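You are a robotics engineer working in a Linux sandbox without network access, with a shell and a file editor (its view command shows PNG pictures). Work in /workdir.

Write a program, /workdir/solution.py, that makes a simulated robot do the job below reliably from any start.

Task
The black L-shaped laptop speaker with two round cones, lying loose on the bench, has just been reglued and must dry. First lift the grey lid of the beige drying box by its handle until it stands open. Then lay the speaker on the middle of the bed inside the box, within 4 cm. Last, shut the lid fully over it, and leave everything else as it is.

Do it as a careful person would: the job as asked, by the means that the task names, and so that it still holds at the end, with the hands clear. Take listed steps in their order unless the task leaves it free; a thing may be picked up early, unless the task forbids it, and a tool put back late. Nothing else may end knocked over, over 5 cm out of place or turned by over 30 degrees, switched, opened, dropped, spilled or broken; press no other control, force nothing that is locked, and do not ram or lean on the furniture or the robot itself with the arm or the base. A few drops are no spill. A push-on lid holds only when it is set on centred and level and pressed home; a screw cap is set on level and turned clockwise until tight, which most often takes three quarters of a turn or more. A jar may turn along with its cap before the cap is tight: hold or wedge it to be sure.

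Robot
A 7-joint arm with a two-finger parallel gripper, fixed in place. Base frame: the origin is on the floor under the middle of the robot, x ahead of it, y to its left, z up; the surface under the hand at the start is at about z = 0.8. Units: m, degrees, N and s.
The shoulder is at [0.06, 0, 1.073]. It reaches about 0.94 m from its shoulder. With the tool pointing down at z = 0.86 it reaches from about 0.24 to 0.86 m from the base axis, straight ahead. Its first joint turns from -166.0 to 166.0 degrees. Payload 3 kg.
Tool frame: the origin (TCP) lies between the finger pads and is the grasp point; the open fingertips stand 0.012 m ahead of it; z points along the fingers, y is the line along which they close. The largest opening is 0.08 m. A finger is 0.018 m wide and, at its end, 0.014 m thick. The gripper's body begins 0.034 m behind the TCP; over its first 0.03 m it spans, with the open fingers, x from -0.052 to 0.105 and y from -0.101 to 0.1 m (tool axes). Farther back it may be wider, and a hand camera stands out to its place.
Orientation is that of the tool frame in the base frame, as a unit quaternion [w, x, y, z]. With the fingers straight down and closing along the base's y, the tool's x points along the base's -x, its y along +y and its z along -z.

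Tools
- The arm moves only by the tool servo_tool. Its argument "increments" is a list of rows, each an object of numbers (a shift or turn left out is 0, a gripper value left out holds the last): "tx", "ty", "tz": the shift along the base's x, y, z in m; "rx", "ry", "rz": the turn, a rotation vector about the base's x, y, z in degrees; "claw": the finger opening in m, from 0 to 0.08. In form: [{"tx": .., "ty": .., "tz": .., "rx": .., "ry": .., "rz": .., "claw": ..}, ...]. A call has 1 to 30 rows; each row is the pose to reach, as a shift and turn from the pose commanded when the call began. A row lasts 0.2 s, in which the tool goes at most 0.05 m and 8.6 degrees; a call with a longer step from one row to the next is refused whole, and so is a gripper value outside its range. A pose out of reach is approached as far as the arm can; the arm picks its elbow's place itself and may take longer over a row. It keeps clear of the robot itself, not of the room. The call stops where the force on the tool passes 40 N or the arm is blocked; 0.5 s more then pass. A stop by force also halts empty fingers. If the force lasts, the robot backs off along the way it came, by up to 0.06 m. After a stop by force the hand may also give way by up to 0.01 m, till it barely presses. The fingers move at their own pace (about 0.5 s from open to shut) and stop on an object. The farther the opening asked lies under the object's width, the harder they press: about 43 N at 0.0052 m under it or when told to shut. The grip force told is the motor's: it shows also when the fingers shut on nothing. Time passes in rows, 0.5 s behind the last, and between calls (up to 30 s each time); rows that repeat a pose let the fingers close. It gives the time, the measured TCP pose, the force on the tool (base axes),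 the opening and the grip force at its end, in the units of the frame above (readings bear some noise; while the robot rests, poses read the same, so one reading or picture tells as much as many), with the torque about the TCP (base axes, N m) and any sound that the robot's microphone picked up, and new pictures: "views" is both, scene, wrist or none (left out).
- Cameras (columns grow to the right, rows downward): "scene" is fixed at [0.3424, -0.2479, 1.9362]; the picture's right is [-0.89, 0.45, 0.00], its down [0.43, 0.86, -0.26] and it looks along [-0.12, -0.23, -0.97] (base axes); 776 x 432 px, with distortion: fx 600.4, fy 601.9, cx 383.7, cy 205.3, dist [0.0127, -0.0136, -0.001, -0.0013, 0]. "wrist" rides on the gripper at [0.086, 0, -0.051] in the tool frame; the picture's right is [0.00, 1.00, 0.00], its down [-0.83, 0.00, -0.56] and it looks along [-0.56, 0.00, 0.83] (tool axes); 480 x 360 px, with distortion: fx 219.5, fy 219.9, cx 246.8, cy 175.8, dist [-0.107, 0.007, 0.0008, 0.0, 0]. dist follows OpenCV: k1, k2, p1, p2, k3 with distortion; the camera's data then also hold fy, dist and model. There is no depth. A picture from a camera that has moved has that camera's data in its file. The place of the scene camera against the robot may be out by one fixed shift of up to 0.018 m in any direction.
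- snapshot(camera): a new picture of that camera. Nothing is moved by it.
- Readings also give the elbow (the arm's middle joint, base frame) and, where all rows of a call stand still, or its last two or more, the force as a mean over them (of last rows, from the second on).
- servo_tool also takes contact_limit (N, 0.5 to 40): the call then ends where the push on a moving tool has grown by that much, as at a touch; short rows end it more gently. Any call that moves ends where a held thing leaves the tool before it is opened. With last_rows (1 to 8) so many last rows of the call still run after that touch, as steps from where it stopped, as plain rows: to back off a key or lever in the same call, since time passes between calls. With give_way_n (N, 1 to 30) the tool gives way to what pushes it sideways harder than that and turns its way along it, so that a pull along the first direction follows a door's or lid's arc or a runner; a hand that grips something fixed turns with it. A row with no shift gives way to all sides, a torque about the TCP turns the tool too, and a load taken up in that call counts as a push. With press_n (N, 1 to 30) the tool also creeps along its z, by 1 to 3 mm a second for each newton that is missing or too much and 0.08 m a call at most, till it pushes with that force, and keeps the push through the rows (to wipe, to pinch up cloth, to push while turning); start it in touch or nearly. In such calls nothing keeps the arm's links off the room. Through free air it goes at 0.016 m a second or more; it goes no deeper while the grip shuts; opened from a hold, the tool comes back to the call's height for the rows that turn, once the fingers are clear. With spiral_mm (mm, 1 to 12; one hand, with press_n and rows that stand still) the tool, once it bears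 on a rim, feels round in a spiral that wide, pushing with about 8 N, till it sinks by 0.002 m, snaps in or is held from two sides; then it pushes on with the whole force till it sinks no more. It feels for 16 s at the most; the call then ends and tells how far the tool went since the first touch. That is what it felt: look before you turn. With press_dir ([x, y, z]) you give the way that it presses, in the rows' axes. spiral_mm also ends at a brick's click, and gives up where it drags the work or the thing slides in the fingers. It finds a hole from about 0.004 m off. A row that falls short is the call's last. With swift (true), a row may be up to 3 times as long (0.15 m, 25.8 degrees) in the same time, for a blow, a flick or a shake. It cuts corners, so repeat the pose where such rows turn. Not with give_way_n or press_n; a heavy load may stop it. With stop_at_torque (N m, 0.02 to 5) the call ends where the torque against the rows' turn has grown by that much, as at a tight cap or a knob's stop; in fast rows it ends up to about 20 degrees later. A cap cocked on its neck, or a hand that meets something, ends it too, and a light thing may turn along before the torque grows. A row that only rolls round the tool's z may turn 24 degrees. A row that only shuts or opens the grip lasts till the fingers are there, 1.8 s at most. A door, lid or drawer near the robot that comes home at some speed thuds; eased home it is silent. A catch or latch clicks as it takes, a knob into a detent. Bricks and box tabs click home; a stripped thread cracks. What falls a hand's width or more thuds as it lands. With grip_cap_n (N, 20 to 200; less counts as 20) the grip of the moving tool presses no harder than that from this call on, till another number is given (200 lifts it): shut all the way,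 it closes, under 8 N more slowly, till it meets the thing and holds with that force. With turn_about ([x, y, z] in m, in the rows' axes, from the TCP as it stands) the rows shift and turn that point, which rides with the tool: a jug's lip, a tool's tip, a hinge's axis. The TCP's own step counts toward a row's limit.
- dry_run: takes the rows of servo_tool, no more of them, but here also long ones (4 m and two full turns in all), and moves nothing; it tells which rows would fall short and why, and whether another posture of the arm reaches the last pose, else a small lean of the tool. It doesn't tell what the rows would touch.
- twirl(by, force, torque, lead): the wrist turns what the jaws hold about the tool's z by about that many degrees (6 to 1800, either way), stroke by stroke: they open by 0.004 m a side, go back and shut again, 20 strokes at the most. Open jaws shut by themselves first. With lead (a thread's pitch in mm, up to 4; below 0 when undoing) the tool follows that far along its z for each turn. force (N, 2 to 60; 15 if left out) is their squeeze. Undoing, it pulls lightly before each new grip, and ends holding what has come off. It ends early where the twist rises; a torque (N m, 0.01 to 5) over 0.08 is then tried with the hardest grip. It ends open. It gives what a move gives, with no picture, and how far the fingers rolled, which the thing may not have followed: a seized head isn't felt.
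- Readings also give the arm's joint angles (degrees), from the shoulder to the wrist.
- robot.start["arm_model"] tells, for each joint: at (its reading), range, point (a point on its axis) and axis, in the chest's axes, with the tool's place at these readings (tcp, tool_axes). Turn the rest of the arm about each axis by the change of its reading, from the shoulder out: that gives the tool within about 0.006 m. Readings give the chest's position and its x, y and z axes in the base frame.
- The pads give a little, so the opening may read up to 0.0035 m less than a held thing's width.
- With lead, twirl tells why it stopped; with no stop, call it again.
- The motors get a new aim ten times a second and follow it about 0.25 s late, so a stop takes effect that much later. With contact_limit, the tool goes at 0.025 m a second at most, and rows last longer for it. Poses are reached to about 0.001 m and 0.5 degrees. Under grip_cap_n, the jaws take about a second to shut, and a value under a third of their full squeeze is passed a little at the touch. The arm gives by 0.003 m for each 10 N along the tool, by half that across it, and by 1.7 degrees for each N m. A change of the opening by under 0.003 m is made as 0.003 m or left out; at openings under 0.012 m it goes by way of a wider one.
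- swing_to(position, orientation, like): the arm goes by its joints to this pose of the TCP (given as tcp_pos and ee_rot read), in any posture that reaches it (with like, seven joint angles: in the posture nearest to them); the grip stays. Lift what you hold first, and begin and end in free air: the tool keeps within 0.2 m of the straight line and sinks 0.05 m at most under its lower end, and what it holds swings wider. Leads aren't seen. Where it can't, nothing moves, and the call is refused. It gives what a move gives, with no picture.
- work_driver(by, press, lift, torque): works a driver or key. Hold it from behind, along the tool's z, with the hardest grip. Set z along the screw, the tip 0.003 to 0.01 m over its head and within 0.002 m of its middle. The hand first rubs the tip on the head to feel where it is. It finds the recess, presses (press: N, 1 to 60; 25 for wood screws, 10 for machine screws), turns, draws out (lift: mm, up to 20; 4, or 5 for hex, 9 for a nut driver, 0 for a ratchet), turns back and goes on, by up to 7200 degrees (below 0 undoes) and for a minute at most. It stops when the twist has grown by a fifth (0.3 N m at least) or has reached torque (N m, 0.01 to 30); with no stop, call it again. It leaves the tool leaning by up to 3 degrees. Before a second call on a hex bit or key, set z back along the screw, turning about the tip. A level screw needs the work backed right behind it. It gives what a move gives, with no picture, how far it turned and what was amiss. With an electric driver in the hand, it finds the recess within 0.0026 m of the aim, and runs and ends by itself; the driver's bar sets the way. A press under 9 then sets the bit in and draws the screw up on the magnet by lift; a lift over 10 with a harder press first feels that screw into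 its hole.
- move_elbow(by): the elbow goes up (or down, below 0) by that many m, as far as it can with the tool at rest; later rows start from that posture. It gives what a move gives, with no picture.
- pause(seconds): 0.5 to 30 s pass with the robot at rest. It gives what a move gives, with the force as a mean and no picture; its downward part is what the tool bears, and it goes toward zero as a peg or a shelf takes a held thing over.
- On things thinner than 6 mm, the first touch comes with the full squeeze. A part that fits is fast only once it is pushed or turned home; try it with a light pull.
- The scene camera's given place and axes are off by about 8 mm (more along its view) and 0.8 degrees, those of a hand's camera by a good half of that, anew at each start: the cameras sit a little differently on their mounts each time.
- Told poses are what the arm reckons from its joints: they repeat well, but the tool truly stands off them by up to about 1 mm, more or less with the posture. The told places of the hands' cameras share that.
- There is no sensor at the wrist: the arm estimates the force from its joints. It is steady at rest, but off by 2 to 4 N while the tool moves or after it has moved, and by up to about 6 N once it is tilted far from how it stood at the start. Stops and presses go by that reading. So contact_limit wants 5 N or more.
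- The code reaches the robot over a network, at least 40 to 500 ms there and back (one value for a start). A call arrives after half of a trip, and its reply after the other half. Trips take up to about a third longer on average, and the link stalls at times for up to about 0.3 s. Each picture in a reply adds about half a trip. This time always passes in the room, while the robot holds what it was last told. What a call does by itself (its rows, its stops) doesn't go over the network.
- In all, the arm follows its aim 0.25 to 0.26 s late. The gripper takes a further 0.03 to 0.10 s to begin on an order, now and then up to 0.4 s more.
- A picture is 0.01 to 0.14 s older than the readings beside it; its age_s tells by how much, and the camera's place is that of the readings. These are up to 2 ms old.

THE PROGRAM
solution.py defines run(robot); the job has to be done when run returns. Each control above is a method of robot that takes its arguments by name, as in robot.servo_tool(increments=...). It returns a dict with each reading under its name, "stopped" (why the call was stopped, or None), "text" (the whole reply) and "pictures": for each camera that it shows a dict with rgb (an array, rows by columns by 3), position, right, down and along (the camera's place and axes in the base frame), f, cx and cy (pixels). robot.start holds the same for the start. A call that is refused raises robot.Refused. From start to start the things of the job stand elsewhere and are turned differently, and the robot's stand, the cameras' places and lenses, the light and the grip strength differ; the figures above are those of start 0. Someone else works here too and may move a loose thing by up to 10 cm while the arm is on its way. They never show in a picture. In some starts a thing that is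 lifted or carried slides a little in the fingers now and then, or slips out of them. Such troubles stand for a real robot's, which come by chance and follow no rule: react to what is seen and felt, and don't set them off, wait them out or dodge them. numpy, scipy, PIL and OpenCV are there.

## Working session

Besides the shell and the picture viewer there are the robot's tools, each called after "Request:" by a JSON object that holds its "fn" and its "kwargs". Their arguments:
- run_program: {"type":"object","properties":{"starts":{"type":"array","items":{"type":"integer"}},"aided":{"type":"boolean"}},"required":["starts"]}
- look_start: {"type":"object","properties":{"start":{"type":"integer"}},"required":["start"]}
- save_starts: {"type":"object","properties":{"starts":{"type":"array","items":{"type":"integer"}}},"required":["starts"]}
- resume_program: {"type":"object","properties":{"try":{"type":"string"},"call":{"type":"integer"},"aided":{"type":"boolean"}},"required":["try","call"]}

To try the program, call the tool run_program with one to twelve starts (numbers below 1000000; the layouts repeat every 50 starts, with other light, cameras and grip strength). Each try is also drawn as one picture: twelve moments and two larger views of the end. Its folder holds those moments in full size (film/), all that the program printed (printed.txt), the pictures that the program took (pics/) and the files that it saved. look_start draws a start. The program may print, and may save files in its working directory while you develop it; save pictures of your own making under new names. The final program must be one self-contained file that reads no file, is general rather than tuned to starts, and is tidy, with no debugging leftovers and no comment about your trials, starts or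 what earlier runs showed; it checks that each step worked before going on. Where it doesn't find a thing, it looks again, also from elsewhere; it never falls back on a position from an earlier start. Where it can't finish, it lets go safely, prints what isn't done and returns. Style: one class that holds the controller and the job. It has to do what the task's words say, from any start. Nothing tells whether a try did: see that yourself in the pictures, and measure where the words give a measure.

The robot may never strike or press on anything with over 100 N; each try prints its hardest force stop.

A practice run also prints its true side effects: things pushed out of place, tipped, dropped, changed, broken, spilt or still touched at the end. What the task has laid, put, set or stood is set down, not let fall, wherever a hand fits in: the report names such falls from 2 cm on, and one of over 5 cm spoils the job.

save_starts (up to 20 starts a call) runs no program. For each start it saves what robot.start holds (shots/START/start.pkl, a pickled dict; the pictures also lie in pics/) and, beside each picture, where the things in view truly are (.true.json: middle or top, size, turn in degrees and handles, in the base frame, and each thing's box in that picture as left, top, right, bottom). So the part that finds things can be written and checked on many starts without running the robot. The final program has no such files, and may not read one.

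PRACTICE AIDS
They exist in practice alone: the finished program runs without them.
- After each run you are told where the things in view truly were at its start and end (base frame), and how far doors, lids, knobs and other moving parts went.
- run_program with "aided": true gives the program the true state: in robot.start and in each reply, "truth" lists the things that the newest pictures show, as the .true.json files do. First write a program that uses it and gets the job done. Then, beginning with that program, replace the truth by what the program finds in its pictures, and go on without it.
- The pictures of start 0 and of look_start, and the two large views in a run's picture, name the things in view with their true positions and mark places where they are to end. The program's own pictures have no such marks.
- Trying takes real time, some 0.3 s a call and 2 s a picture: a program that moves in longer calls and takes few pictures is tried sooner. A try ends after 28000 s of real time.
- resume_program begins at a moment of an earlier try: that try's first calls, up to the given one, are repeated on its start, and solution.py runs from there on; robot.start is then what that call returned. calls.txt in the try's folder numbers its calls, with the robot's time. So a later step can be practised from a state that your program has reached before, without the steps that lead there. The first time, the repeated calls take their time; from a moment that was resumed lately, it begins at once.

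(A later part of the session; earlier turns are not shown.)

```bash
cd /workdir && cat dev/main.py
```

```text
"""Open the drying box, lay the laptop speaker on its bed and shut the lid again.

Things are found by matching painted templates in top views, and then measured by fitting their
outlines to the edges in the wrist camera's pictures. Poses are 4 x 4 matrices; units are m and
degrees.
"""
from contextlib import suppress

import cv2
import numpy as np
from scipy.ndimage import gaussian_filter1d, map_coordinates
from scipy.optimize import least_squares
from scipy.spatial.transform import Rotation

BENCH = 0.8


def rectangle(x0, x1, y0, y1):
    return np.array([(x0, y0), (x1, y0), (x1, y1), (x0, y1)])


def disc(x, y, radius):
    angles = np.linspace(0, 2 * np.pi, 16, endpoint=False)
    return np.column_stack([x + radius * np.cos(angles), y + radius * np.sin(angles)])


# The box's frame: on the bench under the middle of the bed, x towards the hinge, z up.
# A shape is (outline, lower height, upper height, whether it is darker than what surrounds it).
PANEL = (rectangle(-0.110, -0.0594, -0.1197, 0.1197), 0.0356, 0.0356, True)
DISPLAY = (rectangle(-0.0984, -0.072, 0.0119, 0.0825), 0.0362, 0.0362, False)
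LID = (rectangle(-0.0535, 0.0529, -0.1226, 0.1226), 0.062, 0.0666, True)
LID_INSIDE = (LID[0], 0.062, 0.062, True)
HINGE = np.array([0.054, 0.0, 0.067])
BAR = np.array([-0.040, 0.0, 0.094])
BED, RIM = 0.036, 0.062
PROFILE = np.transpose([(-0.122, 0.005), (-0.118, BED), (-0.064, BED), (-0.060, RIM)])

# The speaker's frame: under its middle, with its block towards -x and its tail towards +y.
SPEAKER_EDGES = np.array([
    (-35.8, 37.9, 0.9), (-36.2, 4.5, 5.0), (-35.5, 0.9, 5.3), (-6.7, -3.4, 5.3), (-8.4, -89.3, 5.0),
    (16.8, -93.0, 6.2), (20.3, -55.4, 6.8), (34.8, -57.3, 7.2), (34.8, -34.4, 6.1), (33.7, -12.0, 6.0),
    (29.3, -11.0, 6.0), (31.4, -1.0, 3.5), (32.8, 16.0, 7.1), (31.3, 54.9, 7.1), (29.0, 94.6, 4.0),
    (19.2, 90.4, 4.6), (22.4, 75.5, 4.4), (24.1, 32.1, 1.3)]) / 1000
SPEAKER = (SPEAKER_EDGES[:, :2], SPEAKER_EDGES[:, 2], 0.0106, True)
RING = (0.012, -0.025)
SPEAKER_FACE = [(SPEAKER[0], (45,) * 3), (disc(*RING, 0.015), (70,) * 3), (disc(*RING, 0.0105), (38,) * 3),
                (disc(0.0058, -0.0705, 0.0115), (32,) * 3), (rectangle(-0.001, 0.005, -0.0075, -0.001), (90,) * 3)]
# A grip is (where on the speaker, the heading of the hand, the width between the fingers).
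BLOCK_GRIPS = [((-0.0215, 0.0177, 0), yaw, 0.0372) for yaw in (-6.8, 173.2)]
PLATE_GRIPS = [((0.0055, -0.070, 0), yaw, 0.0269) for yaw in (86.8, -93.2)]

# The speaker's way to the bed, as (x, z) in the box's frame, and the ways it may come to rest
# in or on the box, as (x, z, lean).
APPROACH = [(-0.28, 0.025), (-0.19, 0.025)]
CLIMB = [(-0.155, 0.052), (-0.095, 0.076), (0, 0.076)]
ON_BED = (0, BED)
RESTS = [(0, BED, 0), (-0.017, 0.048, 23), (-0.096, BED, 0), (-0.16, 0.003, 0),
         (0.025, 0.05, -25), (-0.07, 0.052, -28), (-0.135, 0.022, -40), (-0.185, 0.003, 0)]
STAND_BY = (-0.42, 0, 0.27)

# A template is a list of layers (height, painted polygons); the first polygon bounds the layer.
BOX_TEMPLATE = [
    (0.036, [(rectangle(-0.116, -0.057, -0.126, 0.126), (150, 143, 122)),
             (PANEL[0], (38, 38, 40)), (DISPLAY[0], (122, 140, 122)),
             (disc(-0.085, 0.103, 0.013), (140, 45, 40)), (disc(-0.085, 0.103, 0.007), (40, 40, 40))]),
    (0.066, [(rectangle(-0.050, 0.072, -0.145, 0.145), (150, 150, 148)), (LID[0], (58, 68, 80))])]

FINGER_REACH, FINGER_WIDTH, FINGER_THICKNESS = 0.012, 0.018, 0.014
HAND_FACE = np.array([(x, y, -0.034) for x in np.linspace(-0.052, 0.105, 40) for y in (-0.05, 0.05)])
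WIDE_OPEN = 0.08


def frame(shift=(0, 0, 0), turn=(0, 0, 0)):
    """The pose with this shift and this rotation vector, or a stack of such poses."""
    rotation = Rotation.from_rotvec(np.array(turn, float), degrees=True).as_matrix()
    pose = np.zeros(rotation.shape[:-2] + (4, 4))
    pose[..., :3, :3], pose[..., :3, 3], pose[..., 3, 3] = rotation, shift, 1
    return pose


def carry(pose, points):
    return np.asarray(points) @ pose[:3, :3].T + pose[:3, 3]


def rotation_vector(matrix):
    return Rotation.from_matrix(matrix[:3, :3]).as_rotvec(degrees=True)


def heading(vector):
    return np.degrees(np.arctan2(vector[1], vector[0]))


def wrap(angle):
    return (angle + 180) % 360 - 180


def hand(place, pitch=0.0, roll=0.0, yaw=0.0):
    """A tool pose: fingers down and leaning towards +x by pitch, the camera behind at roll 0."""
    return frame(place, (0, 0, yaw)) @ frame(turn=(0, 180 - pitch, 0)) @ frame(turn=(0, 0, roll))


def backed(pose, distance):
    return pose @ frame((0, 0, -distance))


def raised(pose, height):
    return frame((0, 0, height)) @ pose


def lid_frame(angle):
    """Takes points of the shut lid to where they are at this angle, in the box's frame."""
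    return frame(HINGE, (0, angle, 0)) @ frame(-HINGE)


def span(first, last, step):
    return np.linspace(first, last, int(np.ceil(abs(last - first) / step)) + 1)


def silhouette(shape, eye):
    """Points on a shape's outline as seen from eye, with tangents and normals to the bright side."""
    corners, lows, high, dark = shape
    points, tangents, normals = [], [], []
    for start, end, low in zip(corners, np.roll(corners, -1, axis=0), np.broadcast_to(lows, len(corners))):
        length = np.linalg.norm(end - start)
        if length < 0.008:
            continue
        along = (end - start) / length
        outward = np.array([along[1], -along[0]])
        side_seen = (eye[:2] - start) @ outward > 0
        height = low if side_seen == (eye[2] > high) else high
        for distance in span(0.004, length - 0.004, max(0.003, length / 20)):
            points.append([*(start + distance * along), height])
            tangents.append([*along, 0])
            normals.append([*(outward if dark else -outward), 0])
    return np.array(points), np.array(tangents), np.array(normals)


class DryingJob:
    """The controller, the measuring and the three steps of the job."""

    def __init__(self, robot):
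        self.robot = robot
        self.state = robot.start
        self.aim = self.tool()
        self.mount = np.zeros(6)
        self.box = None
        self.lid_angle = 0.0
        self.speaker = None
        self.sights = []
        self.held = None
        self.random = np.random.default_rng(0)
        model = robot.start["arm_model"]
        joints = np.array(model["point"]) + robot.start["chest position"]
        offset = joints[6] - joints[5]
        flange = np.array(model["axis"][6])
        self.shoulder = joints[1]
        self.arm_length = np.linalg.norm(joints[3] - joints[1]) + np.linalg.norm(joints[5] - joints[3])
        self.wrist_back = (np.array(model["tcp"]) - model["point"][5]) @ flange
        self.wrist_aside = np.linalg.norm(offset - (offset @ flange) * flange)
        self.roll_middle = np.mean(model["range"][6])

    # ------------------------------------------------------------------ moving

    def tool(self):
        w, x, y, z = self.state["ee_rot"]
        return frame(self.state["tcp_pos"], Rotation.from_quat([x, y, z, w]).as_rotvec(degrees=True))

    def slack(self, pose):
        """How much farther the arm could stretch with the tool at this pose."""
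        ray = pose[:3, 3] - self.shoulder
        along = ray @ pose[:3, 2]
        across = np.sqrt(ray @ ray - along ** 2)
        return self.arm_length - np.hypot(along - self.wrist_back, across - self.wrist_aside)

    def row(self, pose):
        values = [*(pose[:3, 3] - self.aim[:3, 3]), *rotation_vector(pose @ np.linalg.inv(self.aim))]
        return dict(zip(("tx", "ty", "tz", "rx", "ry", "rz"), map(float, values)))

    def in_reach(self, poses):
        reply = self.robot.dry_run(increments=[self.row(pose) for pose in poses])
        return "would fall short" not in reply

    def move(self, poses, step=0.04, claw=None, **options):
        """Passes through the poses in rows of at most step; tells whether the tool got there."""
        path, last = [], self.aim
        for pose in poses:
            shift, turn = pose[:3, 3] - last[:3, 3], rotation_vector(pose @ np.linalg.inv(last))
            count = int(max(np.linalg.norm(shift) / step, np.linalg.norm(turn) / min(8, 300 * step))) + 1
            for part in np.arange(1, count + 1) / count:
                between = frame(turn=part * turn) @ last
                between[:3, 3] = last[:3, 3] + part * shift
                path.append(between)
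            last = pose
        path.append(last)
        grip = {} if claw is None else {"claw": claw}
        for first in range(0, len(path), 30):
            part = path[first:first + 30]
            self.state = self.robot.servo_tool(increments=[self.row(pose) | grip for pose in part], **options)
            error = np.linalg.inv(part[-1]) @ self.tool()
            shift, turn = error[:3, 3], rotation_vector(error)
            if self.state["stopped"] or np.linalg.norm(shift) > 0.005 or np.linalg.norm(turn) > 3:
                self.aim = self.tool()
                return False
            self.aim = part[-1] @ frame(0.3 * shift, 0.3 * turn)
        return True

    def jaws(self, opening, **options):
        self.state = self.robot.servo_tool(increments=[{"claw": opening}] * 3, **options)
        return self.state["opening"]

    def route(self, start, goal, other_way=False):
        """Poses round the robot from start to goal, turning the way that suits the last joint."""
        rays = [pose[:3, 3] - self.shoulder for pose in (start, goal)]
        bearings = [heading(ray) for ray in rays]
        radii = [np.hypot(*ray[:2]) for ray in rays]
        rolls = [wrap(bearing - heading(-pose[:3, 0]) - self.roll_middle)
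                 for bearing, pose in zip(bearings, (start, goal))]
        swing = wrap(bearings[1] - bearings[0])
        spin = swing - (rolls[1] - rolls[0])
        if other_way:
            spin -= np.copysign(360, spin)
        lean = rotation_vector(frame(turn=(0, 0, -spin)) @ goal @ np.linalg.inv(start))
        count = int(max(abs(spin) / 45, abs(swing) / 20)) + 1
        poses = []
        for part in np.arange(1, count + 1) / count:
            pose = frame(turn=(0, 0, part * spin)) @ frame(turn=part * lean) @ start
            ray = (np.interp(part, (0, 1), radii), 0, rays[0][2] + part * (rays[1][2] - rays[0][2]))
            pose[:3, 3] = carry(frame(self.shoulder, (0, 0, bearings[0] + part * swing)), ray)
            poses.append(pose)
        return poses

    def plan(self, goal, then=()):
        """The route from here to goal on which the arm can also go on through then, or None."""
        for other_way in (False, True):
            poses = self.route(self.aim, goal, other_way)
            if self.in_reach(poses + list(then)):
                return poses
        return None

    def travel(self, goal, **options):
        poses = self.plan(goal)
        return poses is not None and self.move(poses, **options)

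    def stand_by(self):
        """Takes the empty hand up and back from the box, and the arm into its plain posture."""
        goal, above = self.box @ hand(STAND_BY), self.aim.copy()
        above[:3, 3] = goal[:3, 3]
        self.move([above])
        joints = self.state["joint angles"]
        bearing = heading(goal[:3, 3] - self.shoulder)
        if self.aim[2, 3] > BENCH + 0.15 and max(abs(joints[0] - bearing), abs(joints[4])) > 40:
            x, y, z, w = Rotation.from_matrix(goal[:3, :3]).as_quat().tolist()
            plain = [float(bearing), -15, 0, 120, 0, 75, float(self.roll_middle)]
            with suppress(self.robot.Refused):
                self.state = self.robot.swing_to(position=goal[:3, 3].tolist(), orientation=[w, x, y, z], like=plain)
                self.aim = self.tool()

    # ------------------------------------------------------------------ seeing

    def view(self, camera, reply=None):
        """A picture with its camera's pose, taken now unless a reply is given."""
        picture = (reply or self.robot.snapshot(camera=camera))["pictures"][camera]
        axes = np.column_stack([picture["right"], picture["down"], picture["along"]])
        rgb = np.asarray(picture["rgb"], np.float32)
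        return {"rgb": rgb, "grey": rgb.mean(axis=2), "on_hand": camera == "wrist",
                "pose": frame(picture["position"], rotation_vector(axes)),
                "focal": np.array([picture["f"], picture.get("fy", picture["f"])]),
                "centre": np.array([picture["cx"], picture["cy"]]),
                "dist": np.array(picture.get("dist", np.zeros(5))),
                "tool": self.tool(), "opening": self.state["opening"]}

    def camera(self, view, mount=None):
        """The camera's pose; that of the wrist camera is corrected for how it sits on its mount."""
        mount = self.mount if mount is None else mount
        return view["pose"] @ frame(mount[:3], mount[3:]) if view["on_hand"] else view["pose"]

    @staticmethod
    def pixels(view, camera, points):
        local = carry(np.linalg.inv(camera), points)
        x, y = np.moveaxis(local[..., :2] / np.maximum(local[..., 2:], 1e-3), -1, 0)
        k1, k2, p1, p2, k3 = view["dist"]
        r2 = x * x + y * y
        near = np.minimum(r2, 3.5)
        scale = 1 + near * (k1 + near * (k2 + near * k3))
        bent = np.stack([x * scale + 2 * p1 * x * y + p2 * (near + 2 * x * x) * (r2 < 3.5),
                         y * scale + 2 * p2 * x * y + p1 * (near + 2 * y * y) * (r2 < 3.5)], axis=-1)
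        return bent * view["focal"] + view["centre"]

    def shown(self, view, camera, points):
        """Which points lie in the picture and are not behind the fingers or the gripper's body."""
        spots = self.pixels(view, camera, points)
        inside = np.all((spots > 5) & (spots < np.array(view["grey"].shape[::-1]) - 6), axis=-1)
        inside &= (points - camera[:3, 3]) @ camera[:3, 2] > 0.02
        if not view["on_hand"]:
            return inside
        to_tool = np.linalg.inv(view["tool"])
        eye, local = carry(to_tool, camera[:3, 3]), carry(to_tool, points)
        for face in (FINGER_WIDTH / 2 + 0.002, -FINGER_WIDTH / 2):
            part = (eye[0] - face) / np.maximum(eye[0] - local[..., 0], 1e-6)
            crossing = eye + part[..., None] * (local - eye)
            aside, ahead = np.abs(crossing[..., 1]) - view["opening"] / 2, crossing[..., 2]
            finger = (ahead < FINGER_REACH + 0.002) & (aside > -0.002) & (aside < 0.021 - 0.3 * ahead)
            inside &= ~((part < 1) & (finger | (ahead < -0.028)))
        return inside

    def top_view(self, view, centre, half, cell, height):
        """The plane at this height as an array over base x and y, and where it is in sight."""
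        ticks = np.arange(-half, half, cell)
        x, y = np.meshgrid(centre[0] + ticks, centre[1] + ticks, indexing="ij")
        points = np.stack([x, y, np.full_like(x, height)], axis=-1)
        camera = self.camera(view)
        spots = self.pixels(view, camera, points).astype(np.float32)
        blur = max(0.3, 0.4 * cell * view["focal"][0] / (camera[2, 3] - height))
< truncated lines 315-588 >
... dark from bright there."""
        camera = self.camera(view)
        points, _, across = self.outline(view, camera, SPEAKER, poses[0])
        ring, body = (np.insert(disc(*RING, radius), 2, SPEAKER[2], axis=1) for radius in (0.0135, 0.018))
        sides = np.array([[*points, *body], [*points, *ring]])
        sides = sides[:, None] @ poses[:, :3, :3].swapaxes(1, 2) + poses[:, None, :3, 3]
        spots = self.pixels(view, camera, sides)
        step = reach * view["focal"][0] / np.linalg.norm(poses[0, :3, 3] - camera[:3, 3]) * across
        spots[:, :, :len(points)] += np.array([-step, step])[:, None]
        dark, bright = (cv2.remap(view["grey"], side, None, cv2.INTER_LINEAR) + 10 for side in spots.astype(np.float32))
        marks = np.clip(np.log(bright / dark) / 0.4, -1, 1)
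        seen = self.shown(view, camera, sides[1])
        return (np.sum(marks * seen, axis=1) + 0.4 * (seen[0].sum() - seen.sum(axis=1))) / max(seen[0].sum(), 40)

    def likeness(self, view, poses, reach):
        """For each pose, how well the picture there correlates with the speaker's top face."""
        cell = 0.001
        colours, mask = self.paint(SPEAKER_FACE, 0, cell)
        shades = cv2.GaussianBlur(colours[..., 0] - 45 * mask, (0, 0), 0.4 * reach / cell)
        cells = np.argwhere(cv2.erode(mask, np.ones((7, 7))))
        cells = cells[np.all(cells % np.where(np.abs(shades[(*cells.T,)]) > 2, 2, 4)[:, None] == 0, axis=1)]
        points = np.insert((cells - len(mask) // 2) * cell, 2, SPEAKER[2], axis=1)
        camera = self.camera(view)
        spots = self.pixels(view, camera, points @ poses[:, :3, :3].swapaxes(1, 2) + poses[:, None, :3, 3])
        blur = 0.4 * reach * view["focal"][0] / np.linalg.norm(poses[0, :3, 3] - camera[:3, 3])
        found = cv2.remap(cv2.GaussianBlur(view["grey"], (0, 0), blur), spots.astype(np.float32), None, cv2.INTER_LINEAR)
        found = np.minimum(found, 2 * np.median(found, axis=1, keepdims=True))
        expected = shades[(*cells.T,)] - shades[(*cells.T,)].mean()
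        return found @ expected / len(expected) / expected.std() / (found.std(axis=1) + 1)

    def measure_speaker(self, views, pose, spread):
        """Seeks the speaker within about spread of a pose; gives the best pose and its score.

        Lying free it is turned about its ring; held, it is turned about the fingers and in their axes.
        """
        if self.held is None:
            pivot, measures = frame((*RING, SPEAKER[2])), (self.clarity, self.likeness)
        else:
            pivot, measures = np.linalg.inv(self.held), (self.clarity,)
        best = np.zeros((1, 6))
        for shrink, reach in ((1, 0.004), (0.4, 0.003), (0.2, 0.002), (0.1, 0.0015), (0.05, 0.001)):
            drawn = best[self.random.integers(len(best), size=800)]
            drawn = np.vstack([best, drawn + shrink * self.random.normal(size=drawn.shape)])
            poses = pose @ pivot @ frame(*np.hsplit(drawn * spread, 2)) @ np.linalg.inv(pivot)
            scores = np.mean([measure(view, poses, reach) for view in views for measure in measures], axis=0)
            order = np.argsort(0.01 / len(measures) * np.sum(drawn ** 2, axis=1) - scores)
            best = drawn[order[:20]]
        return poses[order[0]], scores[order[0]]

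    def match_speaker(self, view, centre, half, cell):
        outline = SPEAKER[0]
        margin = cv2.convexHull(np.vstack([outline + step for step in disc(0, 0, 0.012)]).astype(np.float32))[:, 0]
        template = [(0.008, [(margin, (150, 150, 150)), (outline, (45, 45, 45))])]
        return self.match(view, template, centre, half, cell, np.arange(0, 360, 6))

    def in_box_frame(self, pose):
        return np.linalg.inv(self.box) @ pose

    def distance_from_bed(self):
        """How far in front of the bed's middle the speaker was last known to be."""
        return -self.in_box_frame(self.speaker)[0, 3]

    def look_on_bench(self, place):
        """Looks down on this place of the bench; gives the likeliest pose there and its clarity."""
        ray = place - self.shoulder
        pitch = np.interp(np.hypot(*ray[:2]), (0.25, 0.7), (-35, 15))
        if not self.travel(backed(hand((*place[:2], BENCH), pitch, 0, heading(ray)), 0.2), claw=WIDE_OPEN):
            return None, 0
        self.sights = [self.view("wrist")]
        return max((self.measure_speaker(self.sights, pose, (0.003, 0.003, 0.002, 1, 1.5, 3))
                    for _, pose in self.match_speaker(self.sights[0], place, 0.33, 0.003)), key=lambda find: find[1])

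    def look_on_box(self):
        """Looks at the box from three sides; gives the likeliest pose in or on it and its clarity."""
        back = np.clip(self.distance_from_bed(), 0, 0.13) + 0.05
        self.sights = []
        for pose in (hand((-back, 0.02, 0.19), 22, 90), hand((0.02 - back, 0, 0.2), 18), hand((-back, -0.02, 0.19), 22, -90)):
            if self.travel(self.box @ pose, claw=WIDE_OPEN):
                self.sights.append(self.view("wrist"))
        if not self.sights:
            return None, 0
        finds = []
        for x, z, lean in RESTS:
            start = self.box @ frame((x, 0, z), (0, lean, 0))
            finds.append(self.measure_speaker(self.sights, start, (0.008, 0.008, 0.003, 2, 5, 7)))
            if finds[-1][1] > 0.52:
                break
        return max(finds, key=lambda find: find[1])

    def find_speaker(self):
        """Looks for the speaker where it was last, then along the bench, and then at the box."""
        if self.speaker is None:
            self.speaker = self.match_speaker(self.view("scene", self.robot.start), self.shoulder, 0.6, 0.004)[0][1]
        ahead = heading(self.box[:3, 3] - self.shoulder)
        places = [carry(frame(self.shoulder, (0, 0, ahead + swing)), (radius, 0, 0))
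                  for radius, swing in ((0.33, 0), (0.55, 0), (0.33, 35), (0.33, -35))]
        if self.distance_from_bed() < 0.18:
            pose, clarity = self.look_on_box()
            if clarity > 0.33:
                self.speaker = pose
                return
        else:
            places.insert(0, self.speaker[:3, 3])
        self.stand_by()
        for place in places:
            pose, clarity = self.look_on_bench(place)
            if clarity > 0.45:
                self.speaker = pose
                return
        pose, clarity = self.look_on_box()
        if clarity < 0.28:
            raise RuntimeError("the speaker was not found")
        self.speaker = pose

    def lies_on_bed(self):
        local = self.in_box_frame(self.speaker)
        return np.hypot(*local[:2, 3]) < 0.035 and abs(local[2, 3] - BED) < 0.006 and local[2, 2] > 0.99

    def still_there(self):
        """Measures the speaker again from where the hand is; tells whether it lies as it did."""
        view, spread = self.view("wrist"), (0.003, 0.003, 0.002, 1, 2, 2)
        pose, clarity = self.measure_speaker([*self.sights, view], self.speaker, spread)
        if self.distance_from_bed() > 0.18 and self.clarity(view, pose[None], 0.002)[0] < 0.45:
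            return False
        self.speaker = pose
        return True

    def still_held(self):
        """Tells whether the speaker is in the fingers, and notes how it sits in them now."""
        if self.state["opening"] < 0.02:
            return False
        view, spread = self.view("wrist"), (0.003, 0.0007, 0.002, 0.5, 5, 0.5)
        pose, clarity = self.measure_speaker([view], self.tool() @ self.held, spread)
        if clarity > 0.5:
            self.held = np.linalg.inv(self.tool()) @ pose
        self.speaker = self.tool() @ self.held
        return True

    def has_room(self, pose):
        """Whether the arm reaches this tool pose with the hand clear of the bench, box and lid."""
        local = self.in_box_frame(pose)
        x, _, z = carry(local, HAND_FACE).T
        facing = local[0, 0] < -0.65 and local[0, 2] > -0.05
        return self.slack(pose) > 0.006 and np.all(z > np.interp(x, *PROFILE) + 0.004) and (local[0, 3] < -0.2 or facing)

    def strain(self, pose):
        """By how much the fingers should lean more towards the robot to keep the arm from folding up."""
        ray = (pose[:3, 3] - self.shoulder)[:2]
        radius = np.linalg.norm(ray)
        lean = np.degrees(np.arcsin(pose[:2, 2] @ ray / radius))
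        return max(0, lean - np.interp(radius, (0.25, 0.32, 0.44, 0.52, 0.6), (-22, -9, 1, 25, 90)))

    def speaker_grip(self, speaker, grip, pitch):
        """The tool pose for a grip, with the fingertips just above the speaker's underside."""
        lean = np.radians(pitch)
        height = 0.002 + FINGER_REACH * np.cos(lean) + FINGER_WIDTH / 2 * abs(np.sin(lean))
        return speaker @ frame(grip[0], (0, 0, grip[1])) @ hand(((0.007 - height) * np.tan(lean), 0, height), pitch)

    def choose_grip(self):
        """A grip, its pitch and the route to above it; best is one that also reaches onto the bed."""
        on_bed = self.box @ frame((0, 0, BED))
        needed = min((pitch for pitch in range(6, 20)
                      if self.slack(self.speaker_grip(on_bed, BLOCK_GRIPS[0], pitch)) > 0.01), default=20)
        choices = [(BLOCK_GRIPS[0], pitch) for pitch in (needed, needed - 4)]
        choices += [(grip, pitch) for pitch in (0, -12, -22, -32, 15, 30, 40, 50, -45) for grip in BLOCK_GRIPS + PLATE_GRIPS]
        for grip, pitch in sorted(choices, key=lambda choice: self.strain(self.speaker_grip(self.speaker, *choice))):
            pose = self.speaker_grip(self.speaker, grip, pitch)
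            poses = self.has_room(pose) and self.plan(raised(pose, 0.06), [pose])
            if poses:
                return grip, pitch, poses
        raise RuntimeError("the speaker lies out of reach")

    def pick_up(self):
        """Grips the speaker, checking on the way that it still lies there; tells whether it is held."""
        grip, pitch, poses = self.choose_grip()
        if not (self.move(poses) and self.still_there()):
            return False
        pose = self.speaker_grip(self.speaker, grip, pitch)
        if self.move([raised(pose, 0.05)], claw=grip[2] + 0.02) and self.lower(pose, 7):
            self.held = np.linalg.inv(self.tool()) @ self.speaker
            if abs(self.jaws(0.0, grip_cap_n=45) - grip[2]) < 0.005:
                return True
            self.held = None
            self.jaws(grip[2] + 0.02)
        self.move([raised(self.aim, 0.07)], 0.015)
        return False

    def lower(self, pose, force):
        """Feels its way down to a pose; tells whether the tool came close to it."""
        self.move([pose], 0.005, contact_limit=force)
        return self.tool()[2, 3] - pose[2, 3] < 0.005

    def at_level(self, pose, level):
        """The tool pose moved up or down till the held speaker's lowest corner is at this level."""
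        corners = np.insert(SPEAKER[0], 2, 0, axis=1)
        return raised(pose, level - carry(pose @ self.held, corners)[:, 2].min())

    def laying_pose(self, target, limit):
        """The tool pose that has the speaker at target, leaning by up to limit if it must, or None."""
        for lean in sorted(range(-limit, limit + 1), key=abs):
            pose = self.at_level(target @ np.linalg.inv(self.held) @ frame(turn=(0, lean, 0)), target[2, 3])
            if self.has_room(pose):
                return pose
        return None

    def way_through(self, stations, limit, yaw=2):
        """The tool poses that take the speaker through these stations, or None if there are none."""
        poses = [self.laying_pose(self.box @ frame((x, 0, z), (0, 0, yaw)), limit) for x, z in stations]
        start = all(pose is not None for pose in poses) and self.plan(poses[0], poses[1:])
        return start + poses[1:] if start else None

    def set_down(self, level=BENCH):
        """Lowers the speaker, if it is still held, till it rests; then lets go and backs away."""
        if self.state["opening"] > 0.02:
            pose = self.at_level(self.aim, level - 0.002)
            if not self.lower(pose, 6):
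                self.lower(pose, 9)
        self.speaker, self.held = self.tool() @ self.held, None
        self.jaws(min(self.state["opening"] + 0.014, WIDE_OPEN))
        self.move([raised(self.aim, 0.07)], 0.015)

    def park(self):
        """Sets the speaker down in front of the box, where it is easy to grip anew."""
        descent = [station for station in (APPROACH[1:] + CLIMB)[::-1] if -station[0] > self.distance_from_bed()]
        for x in (APPROACH[0][0], -0.46):
            for yaw in (0, 30, -30, 60, -60, 90, -90):
                poses = self.way_through([(x, APPROACH[0][1])], 45, yaw) if not descent else (
                    self.way_through(descent + APPROACH[:1], 45))
                if poses:
                    self.move(poses, 0.025)
                    return self.set_down(BENCH + 0.003)
        self.set_down()

    def deliver(self):
        """Carries the speaker low to the bed, or parks it if its grip or the arm won't get it there."""
        x = -self.distance_from_bed()
        if x < -0.18:
            legs, limit = [APPROACH, CLIMB], 12
        else:
            legs, limit = [[station for station in CLIMB[:-1] if station[0] > x] + CLIMB[-1:]], 25
        height = np.interp(x, *np.transpose(APPROACH + CLIMB))
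        if not (self.move([self.at_level(self.aim, BENCH + height)], 0.01) and self.still_held()):
            return self.set_down()
        while legs:
            leg, *legs = legs
            ahead = sum(legs, []) + [ON_BED]
            poses = self.way_through(leg + ahead, limit)
            if not poses:
                return self.park()
            if not (self.move(poses[:-len(ahead)], 0.025) and self.still_held()):
                return self.set_down()
        self.move(self.way_through(CLIMB[-1:], 25) or [], 0.01)
        self.set_down(BENCH + BED)

    def lay_speaker(self):
        for _ in range(14):
            self.find_speaker()
            if self.lies_on_bed():
                return
            if self.pick_up():
                self.deliver()
        raise RuntimeError("the speaker would not come to lie on the bed")

    # ------------------------------------------------------------------ the job

    def run(self):
        steps = [("finding the box", self.find_box), ("opening the lid", self.open_lid),
                 ("laying the speaker on the bed", self.lay_speaker), ("shutting the lid", self.shut_lid)]
        for index, (_, step) in enumerate(steps):
            try:
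                step()
            except (RuntimeError, self.robot.Refused) as trouble:
                print(f"Not done: {', '.join(name for name, _ in steps[index:])} ({trouble}).")
                break
        if self.held is not None:
            self.set_down()
        if self.box is not None:
            self.jaws(WIDE_OPEN)
            self.travel(self.box @ hand(STAND_BY))


def run(robot):
    DryingJob(robot).run()
```

```bash
cd /workdir && cat dev/wrap.py; cat dev/log.sh; ls runs | tail -20
```

```text
# ---- development wrapper
NDROPS = 4
import sys, pickle, time as _time, traceback
np.set_printoptions(precision=4, suppress=True, linewidth=220)
class Spy:
    def __init__(s, r):
        s.r = r; s.start = r.start; s.Refused = r.Refused; s.truth = {}; s.n = 0; s.clock = 0; s.note(r.start); s.maxf = 0
    def note(s, o):
        for t in o.get("truth") or []: s.truth[t["name"]] = t
        s.clock = o.get("clock", s.clock)
    def __getattr__(s, name):
        def call(**k):
            o = getattr(s.r, name)(**k); s.n += 1; s.note(o)
            if "wrist_force" in o and name != "snapshot":
                f = np.linalg.norm(o["wrist_force"])
                if o.get("sound") or o.get("sounds"): print("   sound", o.get("sound") or o.get("sounds"))
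                if o["stopped"] or f > 7: print(f"   #{s.n} {name} t={o['clock']} stopped={o['stopped']} F={o['wrist_force']} p={o['tcp_pos']} q={o['joint angles']}")
            return o
        return call
_out = open("log.txt", "w")
_print = print
def print(*a, **k):
    _print(*a, file=_out, flush=True)
    if a and str(a[0]).startswith(("END", "Not", "!!")): _print(*a)
class DevJob(DryingJob):
    views = []
    def tb(s):
        t = s.robot.truth.get("glue drying box lid")
        if not t: return None
        ax = np.array(t["axis"], float); ax /= np.linalg.norm(ax); u = np.cross(ax, [0, 0, 1.]); o = np.array(t["pivot"]) - 0.054 * u; o[2] = 0.8
        return frame(o, (0, 0, heading(u)))
    def ts(s):
        t = s.robot.truth.get("left-channel speaker")
        return t and frame(np.array(t["centre"]) - (0, 0, 0.0053), (0, 0, t["yaw"] + 90))
    def err(s, a, b):
        if a is None: return ""
        e = np.linalg.inv(a) @ b; return f"err {(e[:3,3]*1000).round(1)} {rotation_vector(e).round(1)}"
    def view(s, camera, reply=None):
        v = super().view(camera, reply)
        s.views.append({**{k: x for k, x in v.items() if k not in ("rgb", "grey")}, "rgb": v["rgb"].astype(np.uint8), "n": s.robot.n, "mount": s.mount, "box": s.box, "held": s.held, "truth": dict(s.robot.truth)})
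        return v
    def move(s, poses, *a, **k):
        ok = super().move(poses, *a, **k)
        if not ok: print(f"   #{s.robot.n} move short: {s.err(poses[-1], s.tool())} q={s.state['joint angles']}")
        return ok
    def survey_box(s, box):
        ok = super().survey_box(box); print(f"#{s.robot.n} survey", ok, "coarse", s.err(s.tb(), box), "fine", s.err(s.tb(), s.box) if ok else "", "mount", s.mount); return ok
    def measure_box(s, views):
        ok = super().measure_box(views); print(f"#{s.robot.n} t={s.robot.clock} lid {ok} {s.lid_angle:.1f} true {s.robot.truth.get('glue drying box lid', {}).get('now')}", s.err(s.tb(), s.box)); return ok
    def measure_speaker(s, views, pose, *a, **k):
        r = super().measure_speaker(views, pose, *a, **k)
        t = s.robot.truth.get("left-channel speaker", {})
        if VERBOSE: print(f"#{s.robot.n} {sys._getframe(1).f_code.co_name} {r[1]:.2f} at {s.in_box_frame(r[0])[:3,3].round(3)} chg {s.err(pose, r[0])[4:]}", s.err(s.ts(), r[0]), t.get("tilt"))
        return r
    def find_speaker(s):
        super().find_speaker(); t = s.robot.truth.get("left-channel speaker", {}); L = s.in_box_frame(s.speaker)
        print(f"#{s.robot.n} t={s.robot.clock} FOUND at {L[:3,3].round(3)} {rotation_vector(L).round(0)}", s.err(s.ts(), s.speaker), t.get("tilt"))
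    def choose_grip(s):
        r = super().choose_grip(); print(f"#{s.robot.n} grip {r[0][1]} pitch {r[1]}"); return r
    def stand_by(s):
        q = s.state["joint angles"]; super().stand_by(); print(f"#{s.robot.n} stand_by {q} -> {s.state['joint angles']}")
    def park(s):
        print(f"#{s.robot.n} PARK from {s.distance_from_bed():.3f} q={s.state['joint angles']}"); super().park()
    def set_down(s, *a):
        print(f"#{s.robot.n} set_down {a} open {s.state['opening']} q={s.state['joint angles']}"); super().set_down(*a)
    def way_through(s, stations, limit, yaw=2):
        if s.drops and stations[0] == CLIMB[0] and limit == 12:
            x = s.drops.pop(0); z = np.interp(x, *np.transpose(APPROACH + CLIMB))
            poses = super().way_through([q for q in CLIMB if q[0] < x] + [(x, z)], limit)
            if poses:
                s.move(poses, 0.025); print(f"#{s.robot.n} DROP at {x}"); s.jaws(0.06); s.speaker, s.held = s.tool() @ s.held, None
                s.move([raised(s.aim, 0.07)], 0.015); raise Dropped()
        if s.drops and limit == 25 and stations[-1] == ON_BED and s.g.random() < 2: return None
        return super().way_through(stations, limit, yaw)
    def lies_on_bed(s): return not s.drops and super().lies_on_bed()
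    def look_on_box(s):
        p, c = super().look_on_box(); t = s.robot.truth.get("left-channel speaker", {})
        if p is not None: L = s.in_box_frame(p); print(f"#{s.robot.n} ONBOX {c:.2f} at {L[:3,3].round(3)} {rotation_vector(L).round(0)}", s.err(s.ts(), p), t.get("tilt"), "true", s.in_box_frame(s.ts())[:3,3].round(3))
        return p, c
    def deliver(s):
        try: super().deliver()
        except Dropped: pass
VERBOSE = True
class Dropped(Exception): pass
def run(robot):
    job = DevJob(Spy(robot))
    g = np.random.default_rng(int(abs(sum(robot.start['joint angles'])) * 10)); job.g = g; job.drops = list(g.permutation(np.linspace(-0.165, -0.01, NDROPS + 1)[:-1] + g.uniform(0, 0.155 / max(NDROPS, 1), NDROPS)).round(3))
    try: job.run()
    except Exception: print("!!", traceback.format_exc())
    finally: pickle.dump(job.views, open("views.pkl", "wb"))
    print("END t", job.robot.clock, "calls", job.robot.n)
#!/bin/bash
# usage: log.sh dir [grep -v pattern]
grep -v "${2:-zzzz}" runs/$1/log.txt | sed -e 's/stopped=stopped in row \([0-9]*\): the force on the tool changed[^F]*/TOUCH\1 /' -e 's/stopped=stopped in row \([0-9]*\): the held thing left[^F]*/SLIP\1 /' -e 's/  */ /g' | cut -c1-200
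009_start2
009_start23
009_start5
009_start7
010_start0
010_start19
010_start2
010_start23
010_start5
010_start7
011_start23
011_start7
011_start9
012_start23
012_start7
012_start9
013_start12
013_start23
013_start5
013_start9
```

```bash
cd /workdir && sed -n 312,592p dev/main.py
```

```text
        spots = self.pixels(view, camera, points).astype(np.float32)
        blur = max(0.3, 0.4 * cell * view["focal"][0] / (camera[2, 3] - height))
        image = cv2.remap(cv2.GaussianBlur(view["rgb"], (0, 0), blur), spots, None, cv2.INTER_LINEAR)
        seen = self.shown(view, camera, points)
        image[~seen] = np.median(view["rgb"].reshape(-1, 3)[::7], axis=0)
        return image, seen

    @staticmethod
    def paint(polygons, yaw, cell):
        """A template layer turned by yaw, and its mask, both centred on the thing's origin."""
        fine = 4
        size = 2 * int(np.linalg.norm(polygons[0][0], axis=1).max() / cell + 1) + 1
        canvas = np.zeros((size * fine, size * fine, 4), np.uint8)
        for corners, colour in polygons:
            spots = corners @ frame(turn=(0, 0, yaw))[:2, :2].T / cell * fine + (size * fine - 1) / 2
            cv2.fillPoly(canvas, [np.round(spots[:, ::-1]).astype(np.int32)], (*colour, 255))
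        canvas = cv2.resize(canvas.astype(np.float32), (size, size), interpolation=cv2.INTER_AREA)
        return canvas[..., :3], (canvas[..., 3] > 254).astype(np.float32)

    def match(self, view, template, centre, half, cell, yaws, level=BENCH):
        """The best places for a template round centre, as (score, pose), best first."""
        images = [self.top_view(view, centre, half, cell, level + height)[0] for height, _ in template]
        sums = []
        for yaw in yaws:
            total = 0
            for image, (_, polygons) in zip(images, template):
                colours, mask = self.paint(polygons, yaw, cell)
                count = mask.sum()
                colours = (colours - (colours * mask[..., None]).sum((0, 1)) / count) * mask[..., None]
                product = sum(cv2.filter2D(image[..., k], -1, colours[..., k]) for k in range(3))
                variance = cv2.filter2D((image ** 2).sum(axis=2), -1, mask)
                variance -= (cv2.filter2D(image, -1, mask) ** 2).sum(axis=2) / count
                total += product / np.sqrt((np.maximum(variance, 0) + 150 * count) * (colours ** 2).sum())
            sums.append(total / len(template))
        scores, turns = np.max(sums, axis=0), np.argmax(sums, axis=0)
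        places, apart = [], int(0.06 / cell)
        for _ in range(3):
            i, j = np.unravel_index(scores.argmax(), scores.shape)
            place = (centre[0] - half + i * cell, centre[1] - half + j * cell, level)
            places.append((float(scores[i, j]), frame(place, (0, 0, yaws[turns[i, j]]))))
            scores[max(i - apart, 0):i + apart, max(j - apart, 0):j + apart] = -1
        return places

    def outline(self, view, camera, shape, pose):
        """Points on a shape's outline, their places in the picture and the way to its bright side."""
        points, tangents, normals = silhouette(shape, carry(np.linalg.inv(pose), camera[:3, 3]))
        spots, ahead, bright = (self.pixels(view, camera, carry(pose, points + 1e-4 * way))
                                for way in (0, tangents, normals))
        across = (ahead - spots)[:, ::-1] * (-1, 1) / (np.linalg.norm(ahead - spots, axis=1, keepdims=True) + 1e-9)
        return points, spots, across * np.sign(np.sum(across * (bright - spots), axis=1, keepdims=True))

    def edges(self, view, camera, shape, pose, width):
        """Seeks a shape's outline within width pixels of where the pose puts it.

        Gives the outline's points that are in sight, their places and normals in the picture,
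        how far along each normal the strongest edge lies, and that edge's strength.
        """
        outline = self.outline(view, camera, shape, pose)
        keep = self.shown(view, camera, carry(pose, outline[0]))
        points, spots, across = (values[keep] for values in outline)
        along = across[:, ::-1] * (-1, 1)
        offsets = np.arange(-width - 0.5, width + 0.6, 0.25)
        lines = spots[:, None] + across[:, None] * offsets[:, None]
        profile = sum(map_coordinates(view["grey"], (lines + side * along[:, None]).T[::-1], order=1,
                                      mode="nearest").T for side in (-1.5, 0, 1.5)) / 3
        slope = gaussian_filter1d(profile[:, 4:] - profile[:, :-4], 1.5, axis=1)
        peak = np.clip(slope.argmax(axis=1), 1, slope.shape[1] - 2)
        before, top, after = (slope[np.arange(len(peak)), peak + k] for k in (-1, 0, 1))
        nudge = np.clip((before - after) / (2 * (before - 2 * top + after) - 1e-9), -1, 1)
        return points, spots, across, offsets[2:-2][peak] + 0.25 * nudge, top

    def fit(self, views, model, spread, widths):
        """Fits a model's outlines to the pictures' edges, seeking within each of widths in turn.

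        model(values) gives the camera's mount and a list of (shape, pose); the values are about
        0 +- spread. Gives the values and, for each view and shape, the share of outline found.
        """
        values = np.zeros(len(spread))

        def misfit(values):
            mount, parts = model(values)
            cameras = [self.camera(view, mount) for view in views]
            gaps = [np.sum((self.pixels(views[i], cameras[i], carry(parts[j][1], points)) - spots) * across, axis=1)
                    for i, j, points, spots, across in marks]
            return np.concatenate(gaps + [0.3 * values / spread])

        shares = np.zeros((len(views), len(model(values)[1])))
        for turn, width in enumerate([*widths, 2]):
            mount, parts = model(values)
            marks = []
            for i, view in enumerate(views):
                for j, part in enumerate(parts):
                    points, spots, across, offset, strength = self.edges(view, self.camera(view, mount), *part, width)
                    good = (strength > 3) & (np.abs(offset) < width - 0.2)
                    marks.append((i, j, points[good], (spots + across * offset[:, None])[good], across[good]))
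                    shares[i, j] = np.sum(good & (np.abs(offset) < 1.5)) / max(len(good), 20)
            if turn < len(widths):
                values = least_squares(misfit, values, loss="cauchy", f_scale=max(0.4, width / 4),
                                       x_scale=spread, max_nfev=10).x
        return values, shares

    # ------------------------------------------------------------------ the box

    def box_parts(self, box, angle):
        return [(PANEL, box), (DISPLAY, box), (LID, box @ lid_frame(angle))]

    def find_box(self):
        """Finds the box in the scene camera's picture, or else from the hand, and measures it."""
        bearing = heading(self.aim[:3, 3] - self.shoulder)
        for swing in (None, 0, -45, 45, -90, 90):
            if swing is None:
                views = [self.view("scene", self.robot.start)]
            else:
                self.travel(frame(self.shoulder, (0, 0, bearing + swing)) @ hand((0.42, 0, 0.08), 10))
                views = [self.view("scene"), self.view("wrist")]
            for view in views:
                for score, box in self.match(view, BOX_TEMPLATE, self.shoulder, 1.15, 0.005, np.arange(0, 360, 6)):
                    facing = (box[:3, 3] - self.shoulder) @ box[:3, 0] > 0.4
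                    near = self.slack(box @ hand(BAR, 40, -90)) > 0
                    if score > 0.5 and facing and near and self.survey_box(box):
                        return
        raise RuntimeError("the drying box was not found")

    def survey_box(self, box):
        """Looks at the box from several sides, and fits its pose and the wrist camera's mount."""
        self.travel(box @ hand(STAND_BY), claw=WIDE_OPEN)
        self.move([box @ hand((-0.2, -0.02, 0.24))])
        view = self.view("wrist")
        yaws = heading(box[:3, 0]) + np.arange(-30, 31, 2)
        score, found = self.match(view, BOX_TEMPLATE, box[:3, 3], 0.3, 0.003, yaws)[0]
        if score > 0.55:
            views = [view]
            for pose in (hand((-0.10, 0, 0.17), 8), hand((-0.16, -0.03, 0.16), 0, -45), hand((-0.09, 0, 0.17), 35, -90)):
                self.move([found @ pose])
                views.append(self.view("wrist"))

            def model(values):
                return values[3:], self.box_parts(found @ frame((*values[:2], 0), (0, 0, values[2])), 0)

            spread = np.array([0.01, 0.01, 2] + [0.005] * 3 + [0.6] * 3)
            values, shares = self.fit(views, model, spread, (30, 20, 12, 8, 5, 3, 2))
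            if shares[:, :2].min() > 0.6:
                self.mount, self.box = values[3:], model(values)[1][0][1]
                return True
        self.move([box @ hand(STAND_BY)])
        return False

    def measure_box(self, views):
        """Updates the box's pose and the lid's angle from pictures; tells whether both showed."""
        def body(values):
            return self.mount, self.box_parts(start @ frame((*values[:2], 0), (0, 0, values[2])), 0)[:2]

        def lid(values):
            return self.mount, [(LID, self.box @ lid_frame(rough + values[0]))]

        start, spread = self.box, np.array([0.01, 0.01, 2])
        values, shares = self.fit(views, body, spread, (6, 4, 2))
        if shares.mean(axis=0).min() < 0.6:
            yaws = heading(start[:3, 0]) + np.arange(-40, 41, 2)
            start = self.match(views[-1], BOX_TEMPLATE[:1], start[:3, 3], 0.3, 0.003, yaws, start[2, 3])[0][1]
            values, shares = self.fit(views, body, spread, (8, 6, 4, 2))
            if shares.mean(axis=0).min() < 0.6:
                return False
        self.box = body(values)[1][0][1]
        angles = np.arange(0, 103, 1.0)
        scores = [sum(np.clip(self.edges(view, self.camera(view), shape, self.box @ lid_frame(angle), 1)[4], 0, 20).sum()
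                      for view in views for shape in (LID, LID, LID_INSIDE)) for angle in angles]
        rough = angles[np.argmax(scores)]
        values, shares = self.fit(views, lid, np.array([3.0]), (2, 2))
        self.lid_angle = rough + values[0]
        return shares.max() > 0.5

    def look_at_box(self):
        """Measures the box and its lid; a lid that is not where it should be gets a second look."""
        expected, views = self.lid_angle, []
        poses = [hand((-0.07, -0.02, 0.20), 22, -90), hand((-0.17, -0.02, 0.13), 35, -90)]
        for pose in poses[::-1 if 30 < expected < 75 else 1] + [hand((-0.19, -0.03, 0.23), 5, -45)]:
            if self.travel(self.box @ pose, claw=WIDE_OPEN):
                views.append(self.view("wrist"))
                if self.measure_box(views) and (len(views) > 1 or abs(self.lid_angle - expected) < 5):
                    return self.lid_angle
        raise RuntimeError("the box and its lid could not be made out")

    # ------------------------------------------------------------------ the lid

    def at_lid(self, angle, point, pitch, ahead, above):
        """The tool pose, jaws one above the other, with a point of the lid so far ahead and above."""
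        pose = hand(carry(lid_frame(angle), point), pitch, -90)
        return self.box @ pose @ frame((0, above, -ahead))

    def grip_pose(self, angle):
        return self.at_lid(angle, BAR, 40, 0.004, 0)

    def hook_pose(self, angle, play=0.0):
        """The upper finger is through the handle and bears on the bar with its back."""
        pitch = min(40, 90 - angle + np.interp(angle, (50, 75), (0, 15)))
        return self.at_lid(angle, BAR, pitch, 0.004, WIDE_OPEN / 2 + 0.020 + play)

    def push_pose(self, angle):
        """The upper fingertip bears on the lid's inner face, near its edge."""
        return self.at_lid(angle, (BAR[0], 0, LID[1]), 50, FINGER_REACH, WIDE_OPEN / 2 + FINGER_THICKNESS - 0.001)

    def pull_pose(self, angle):
        """The upper pad lies over the lid's edge."""
        pitch = np.interp(angle, (40, 90), (45, 52))
        return self.at_lid(angle, (LID[0][0, 0], 0, LID[2]), pitch, FINGER_REACH - 0.011, WIDE_OPEN / 2)

    def widest(self, pose_at, limit):
        """The largest lid angle up to limit at which the arm still reaches pose_at(angle)."""
        return max((angle for angle in range(50, limit + 1) if self.slack(pose_at(angle)) > 0.005), default=50)

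    def swing_lid(self, pose_at, start, end):
        self.lid_angle = end
        self.move([pose_at(angle) for angle in span(start, end, 2)], 0.006)

    def swing_by_handle(self, start, end):
        """Grips the handle's bar, turns the lid from start to end and lets go."""
        grip = self.grip_pose(start)
        if self.move([backed(grip, 0.04)], claw=0.022 if start < 20 else 0.016):
            if self.move([grip], 0.008, contact_limit=8) and self.jaws(0.0, grip_cap_n=20) > 0.004:
                self.swing_lid(self.grip_pose, start, end)
            self.jaws(0.014)
        self.move([backed(self.aim, 0.05)], 0.012)

    def lift_by_hook(self, start, end):
        """Puts one finger through the handle and raises the lid with it."""
        hook = self.hook_pose(start, 0.0035)
        if self.move([backed(hook, 0.045)]) and self.move([hook], 0.008, contact_limit=8):
            self.swing_lid(self.hook_pose, start, end)
        self.move([backed(self.aim, 0.05)], 0.012)

    def push_open(self, start, end):
        if self.move([self.push_pose(start - 20)]):
            self.swing_lid(self.push_pose, start - 10, end)
        self.move([backed(self.aim, 0.05)], 0.012)

    def pull_forward(self, start, end):
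        """Reaches over the lid's edge and draws it down to where the handle can be gripped."""
        pull = self.pull_pose(start)
        over = raised(pull, 0.03)
        if self.move([backed(over, 0.05), over]) and self.move([pull], 0.008):
            self.swing_lid(self.pull_pose, start, end)
        self.move([backed(self.aim, 0.05)], 0.012)

    def open_lid(self):
        """Raises the lid by its handle as far as the arm can, and then eases it wide open."""
        hooked = self.widest(self.hook_pose, 92)
        wide = min(self.widest(self.pull_pose, 100) - 2, self.widest(self.push_pose, 98))
        for _ in range(8):
            angle = self.look_at_box()
            if angle < 46:
                self.swing_by_handle(angle, 51)
            elif angle < hooked - 8:
                self.lift_by_hook(angle, hooked)
            elif angle < wide - 3:
                self.push_open(angle, wide)
            else:
                return
        if self.look_at_box() < 75:
            raise RuntimeError("the lid would not stand open")

    def shut_lid(self):
        for _ in range(7):
            angle = self.look_at_box()
            if angle > 50:
                self.pull_forward(angle, 44)
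            elif angle > 0.8:
                self.swing_by_handle(angle, -1)
            else:
                return
        raise RuntimeError("the lid would not shut")

    # ------------------------------------------------------------------ the speaker

    def clarity(self, view, poses, reach):
        """For each pose, how well the speaker's outline and ring part dark from bright there."""
        camera = self.camera(view)
        points, _, across = self.outline(view, camera, SPEAKER, poses[0])
        ring, body = (np.insert(disc(*RING, radius), 2, SPEAKER[2], axis=1) for radius in (0.0135, 0.018))
        sides = np.array([[*points, *body], [*points, *ring]])
        sides = sides[:, None] @ poses[:, :3, :3].swapaxes(1, 2) + poses[:, None, :3, 3]
```

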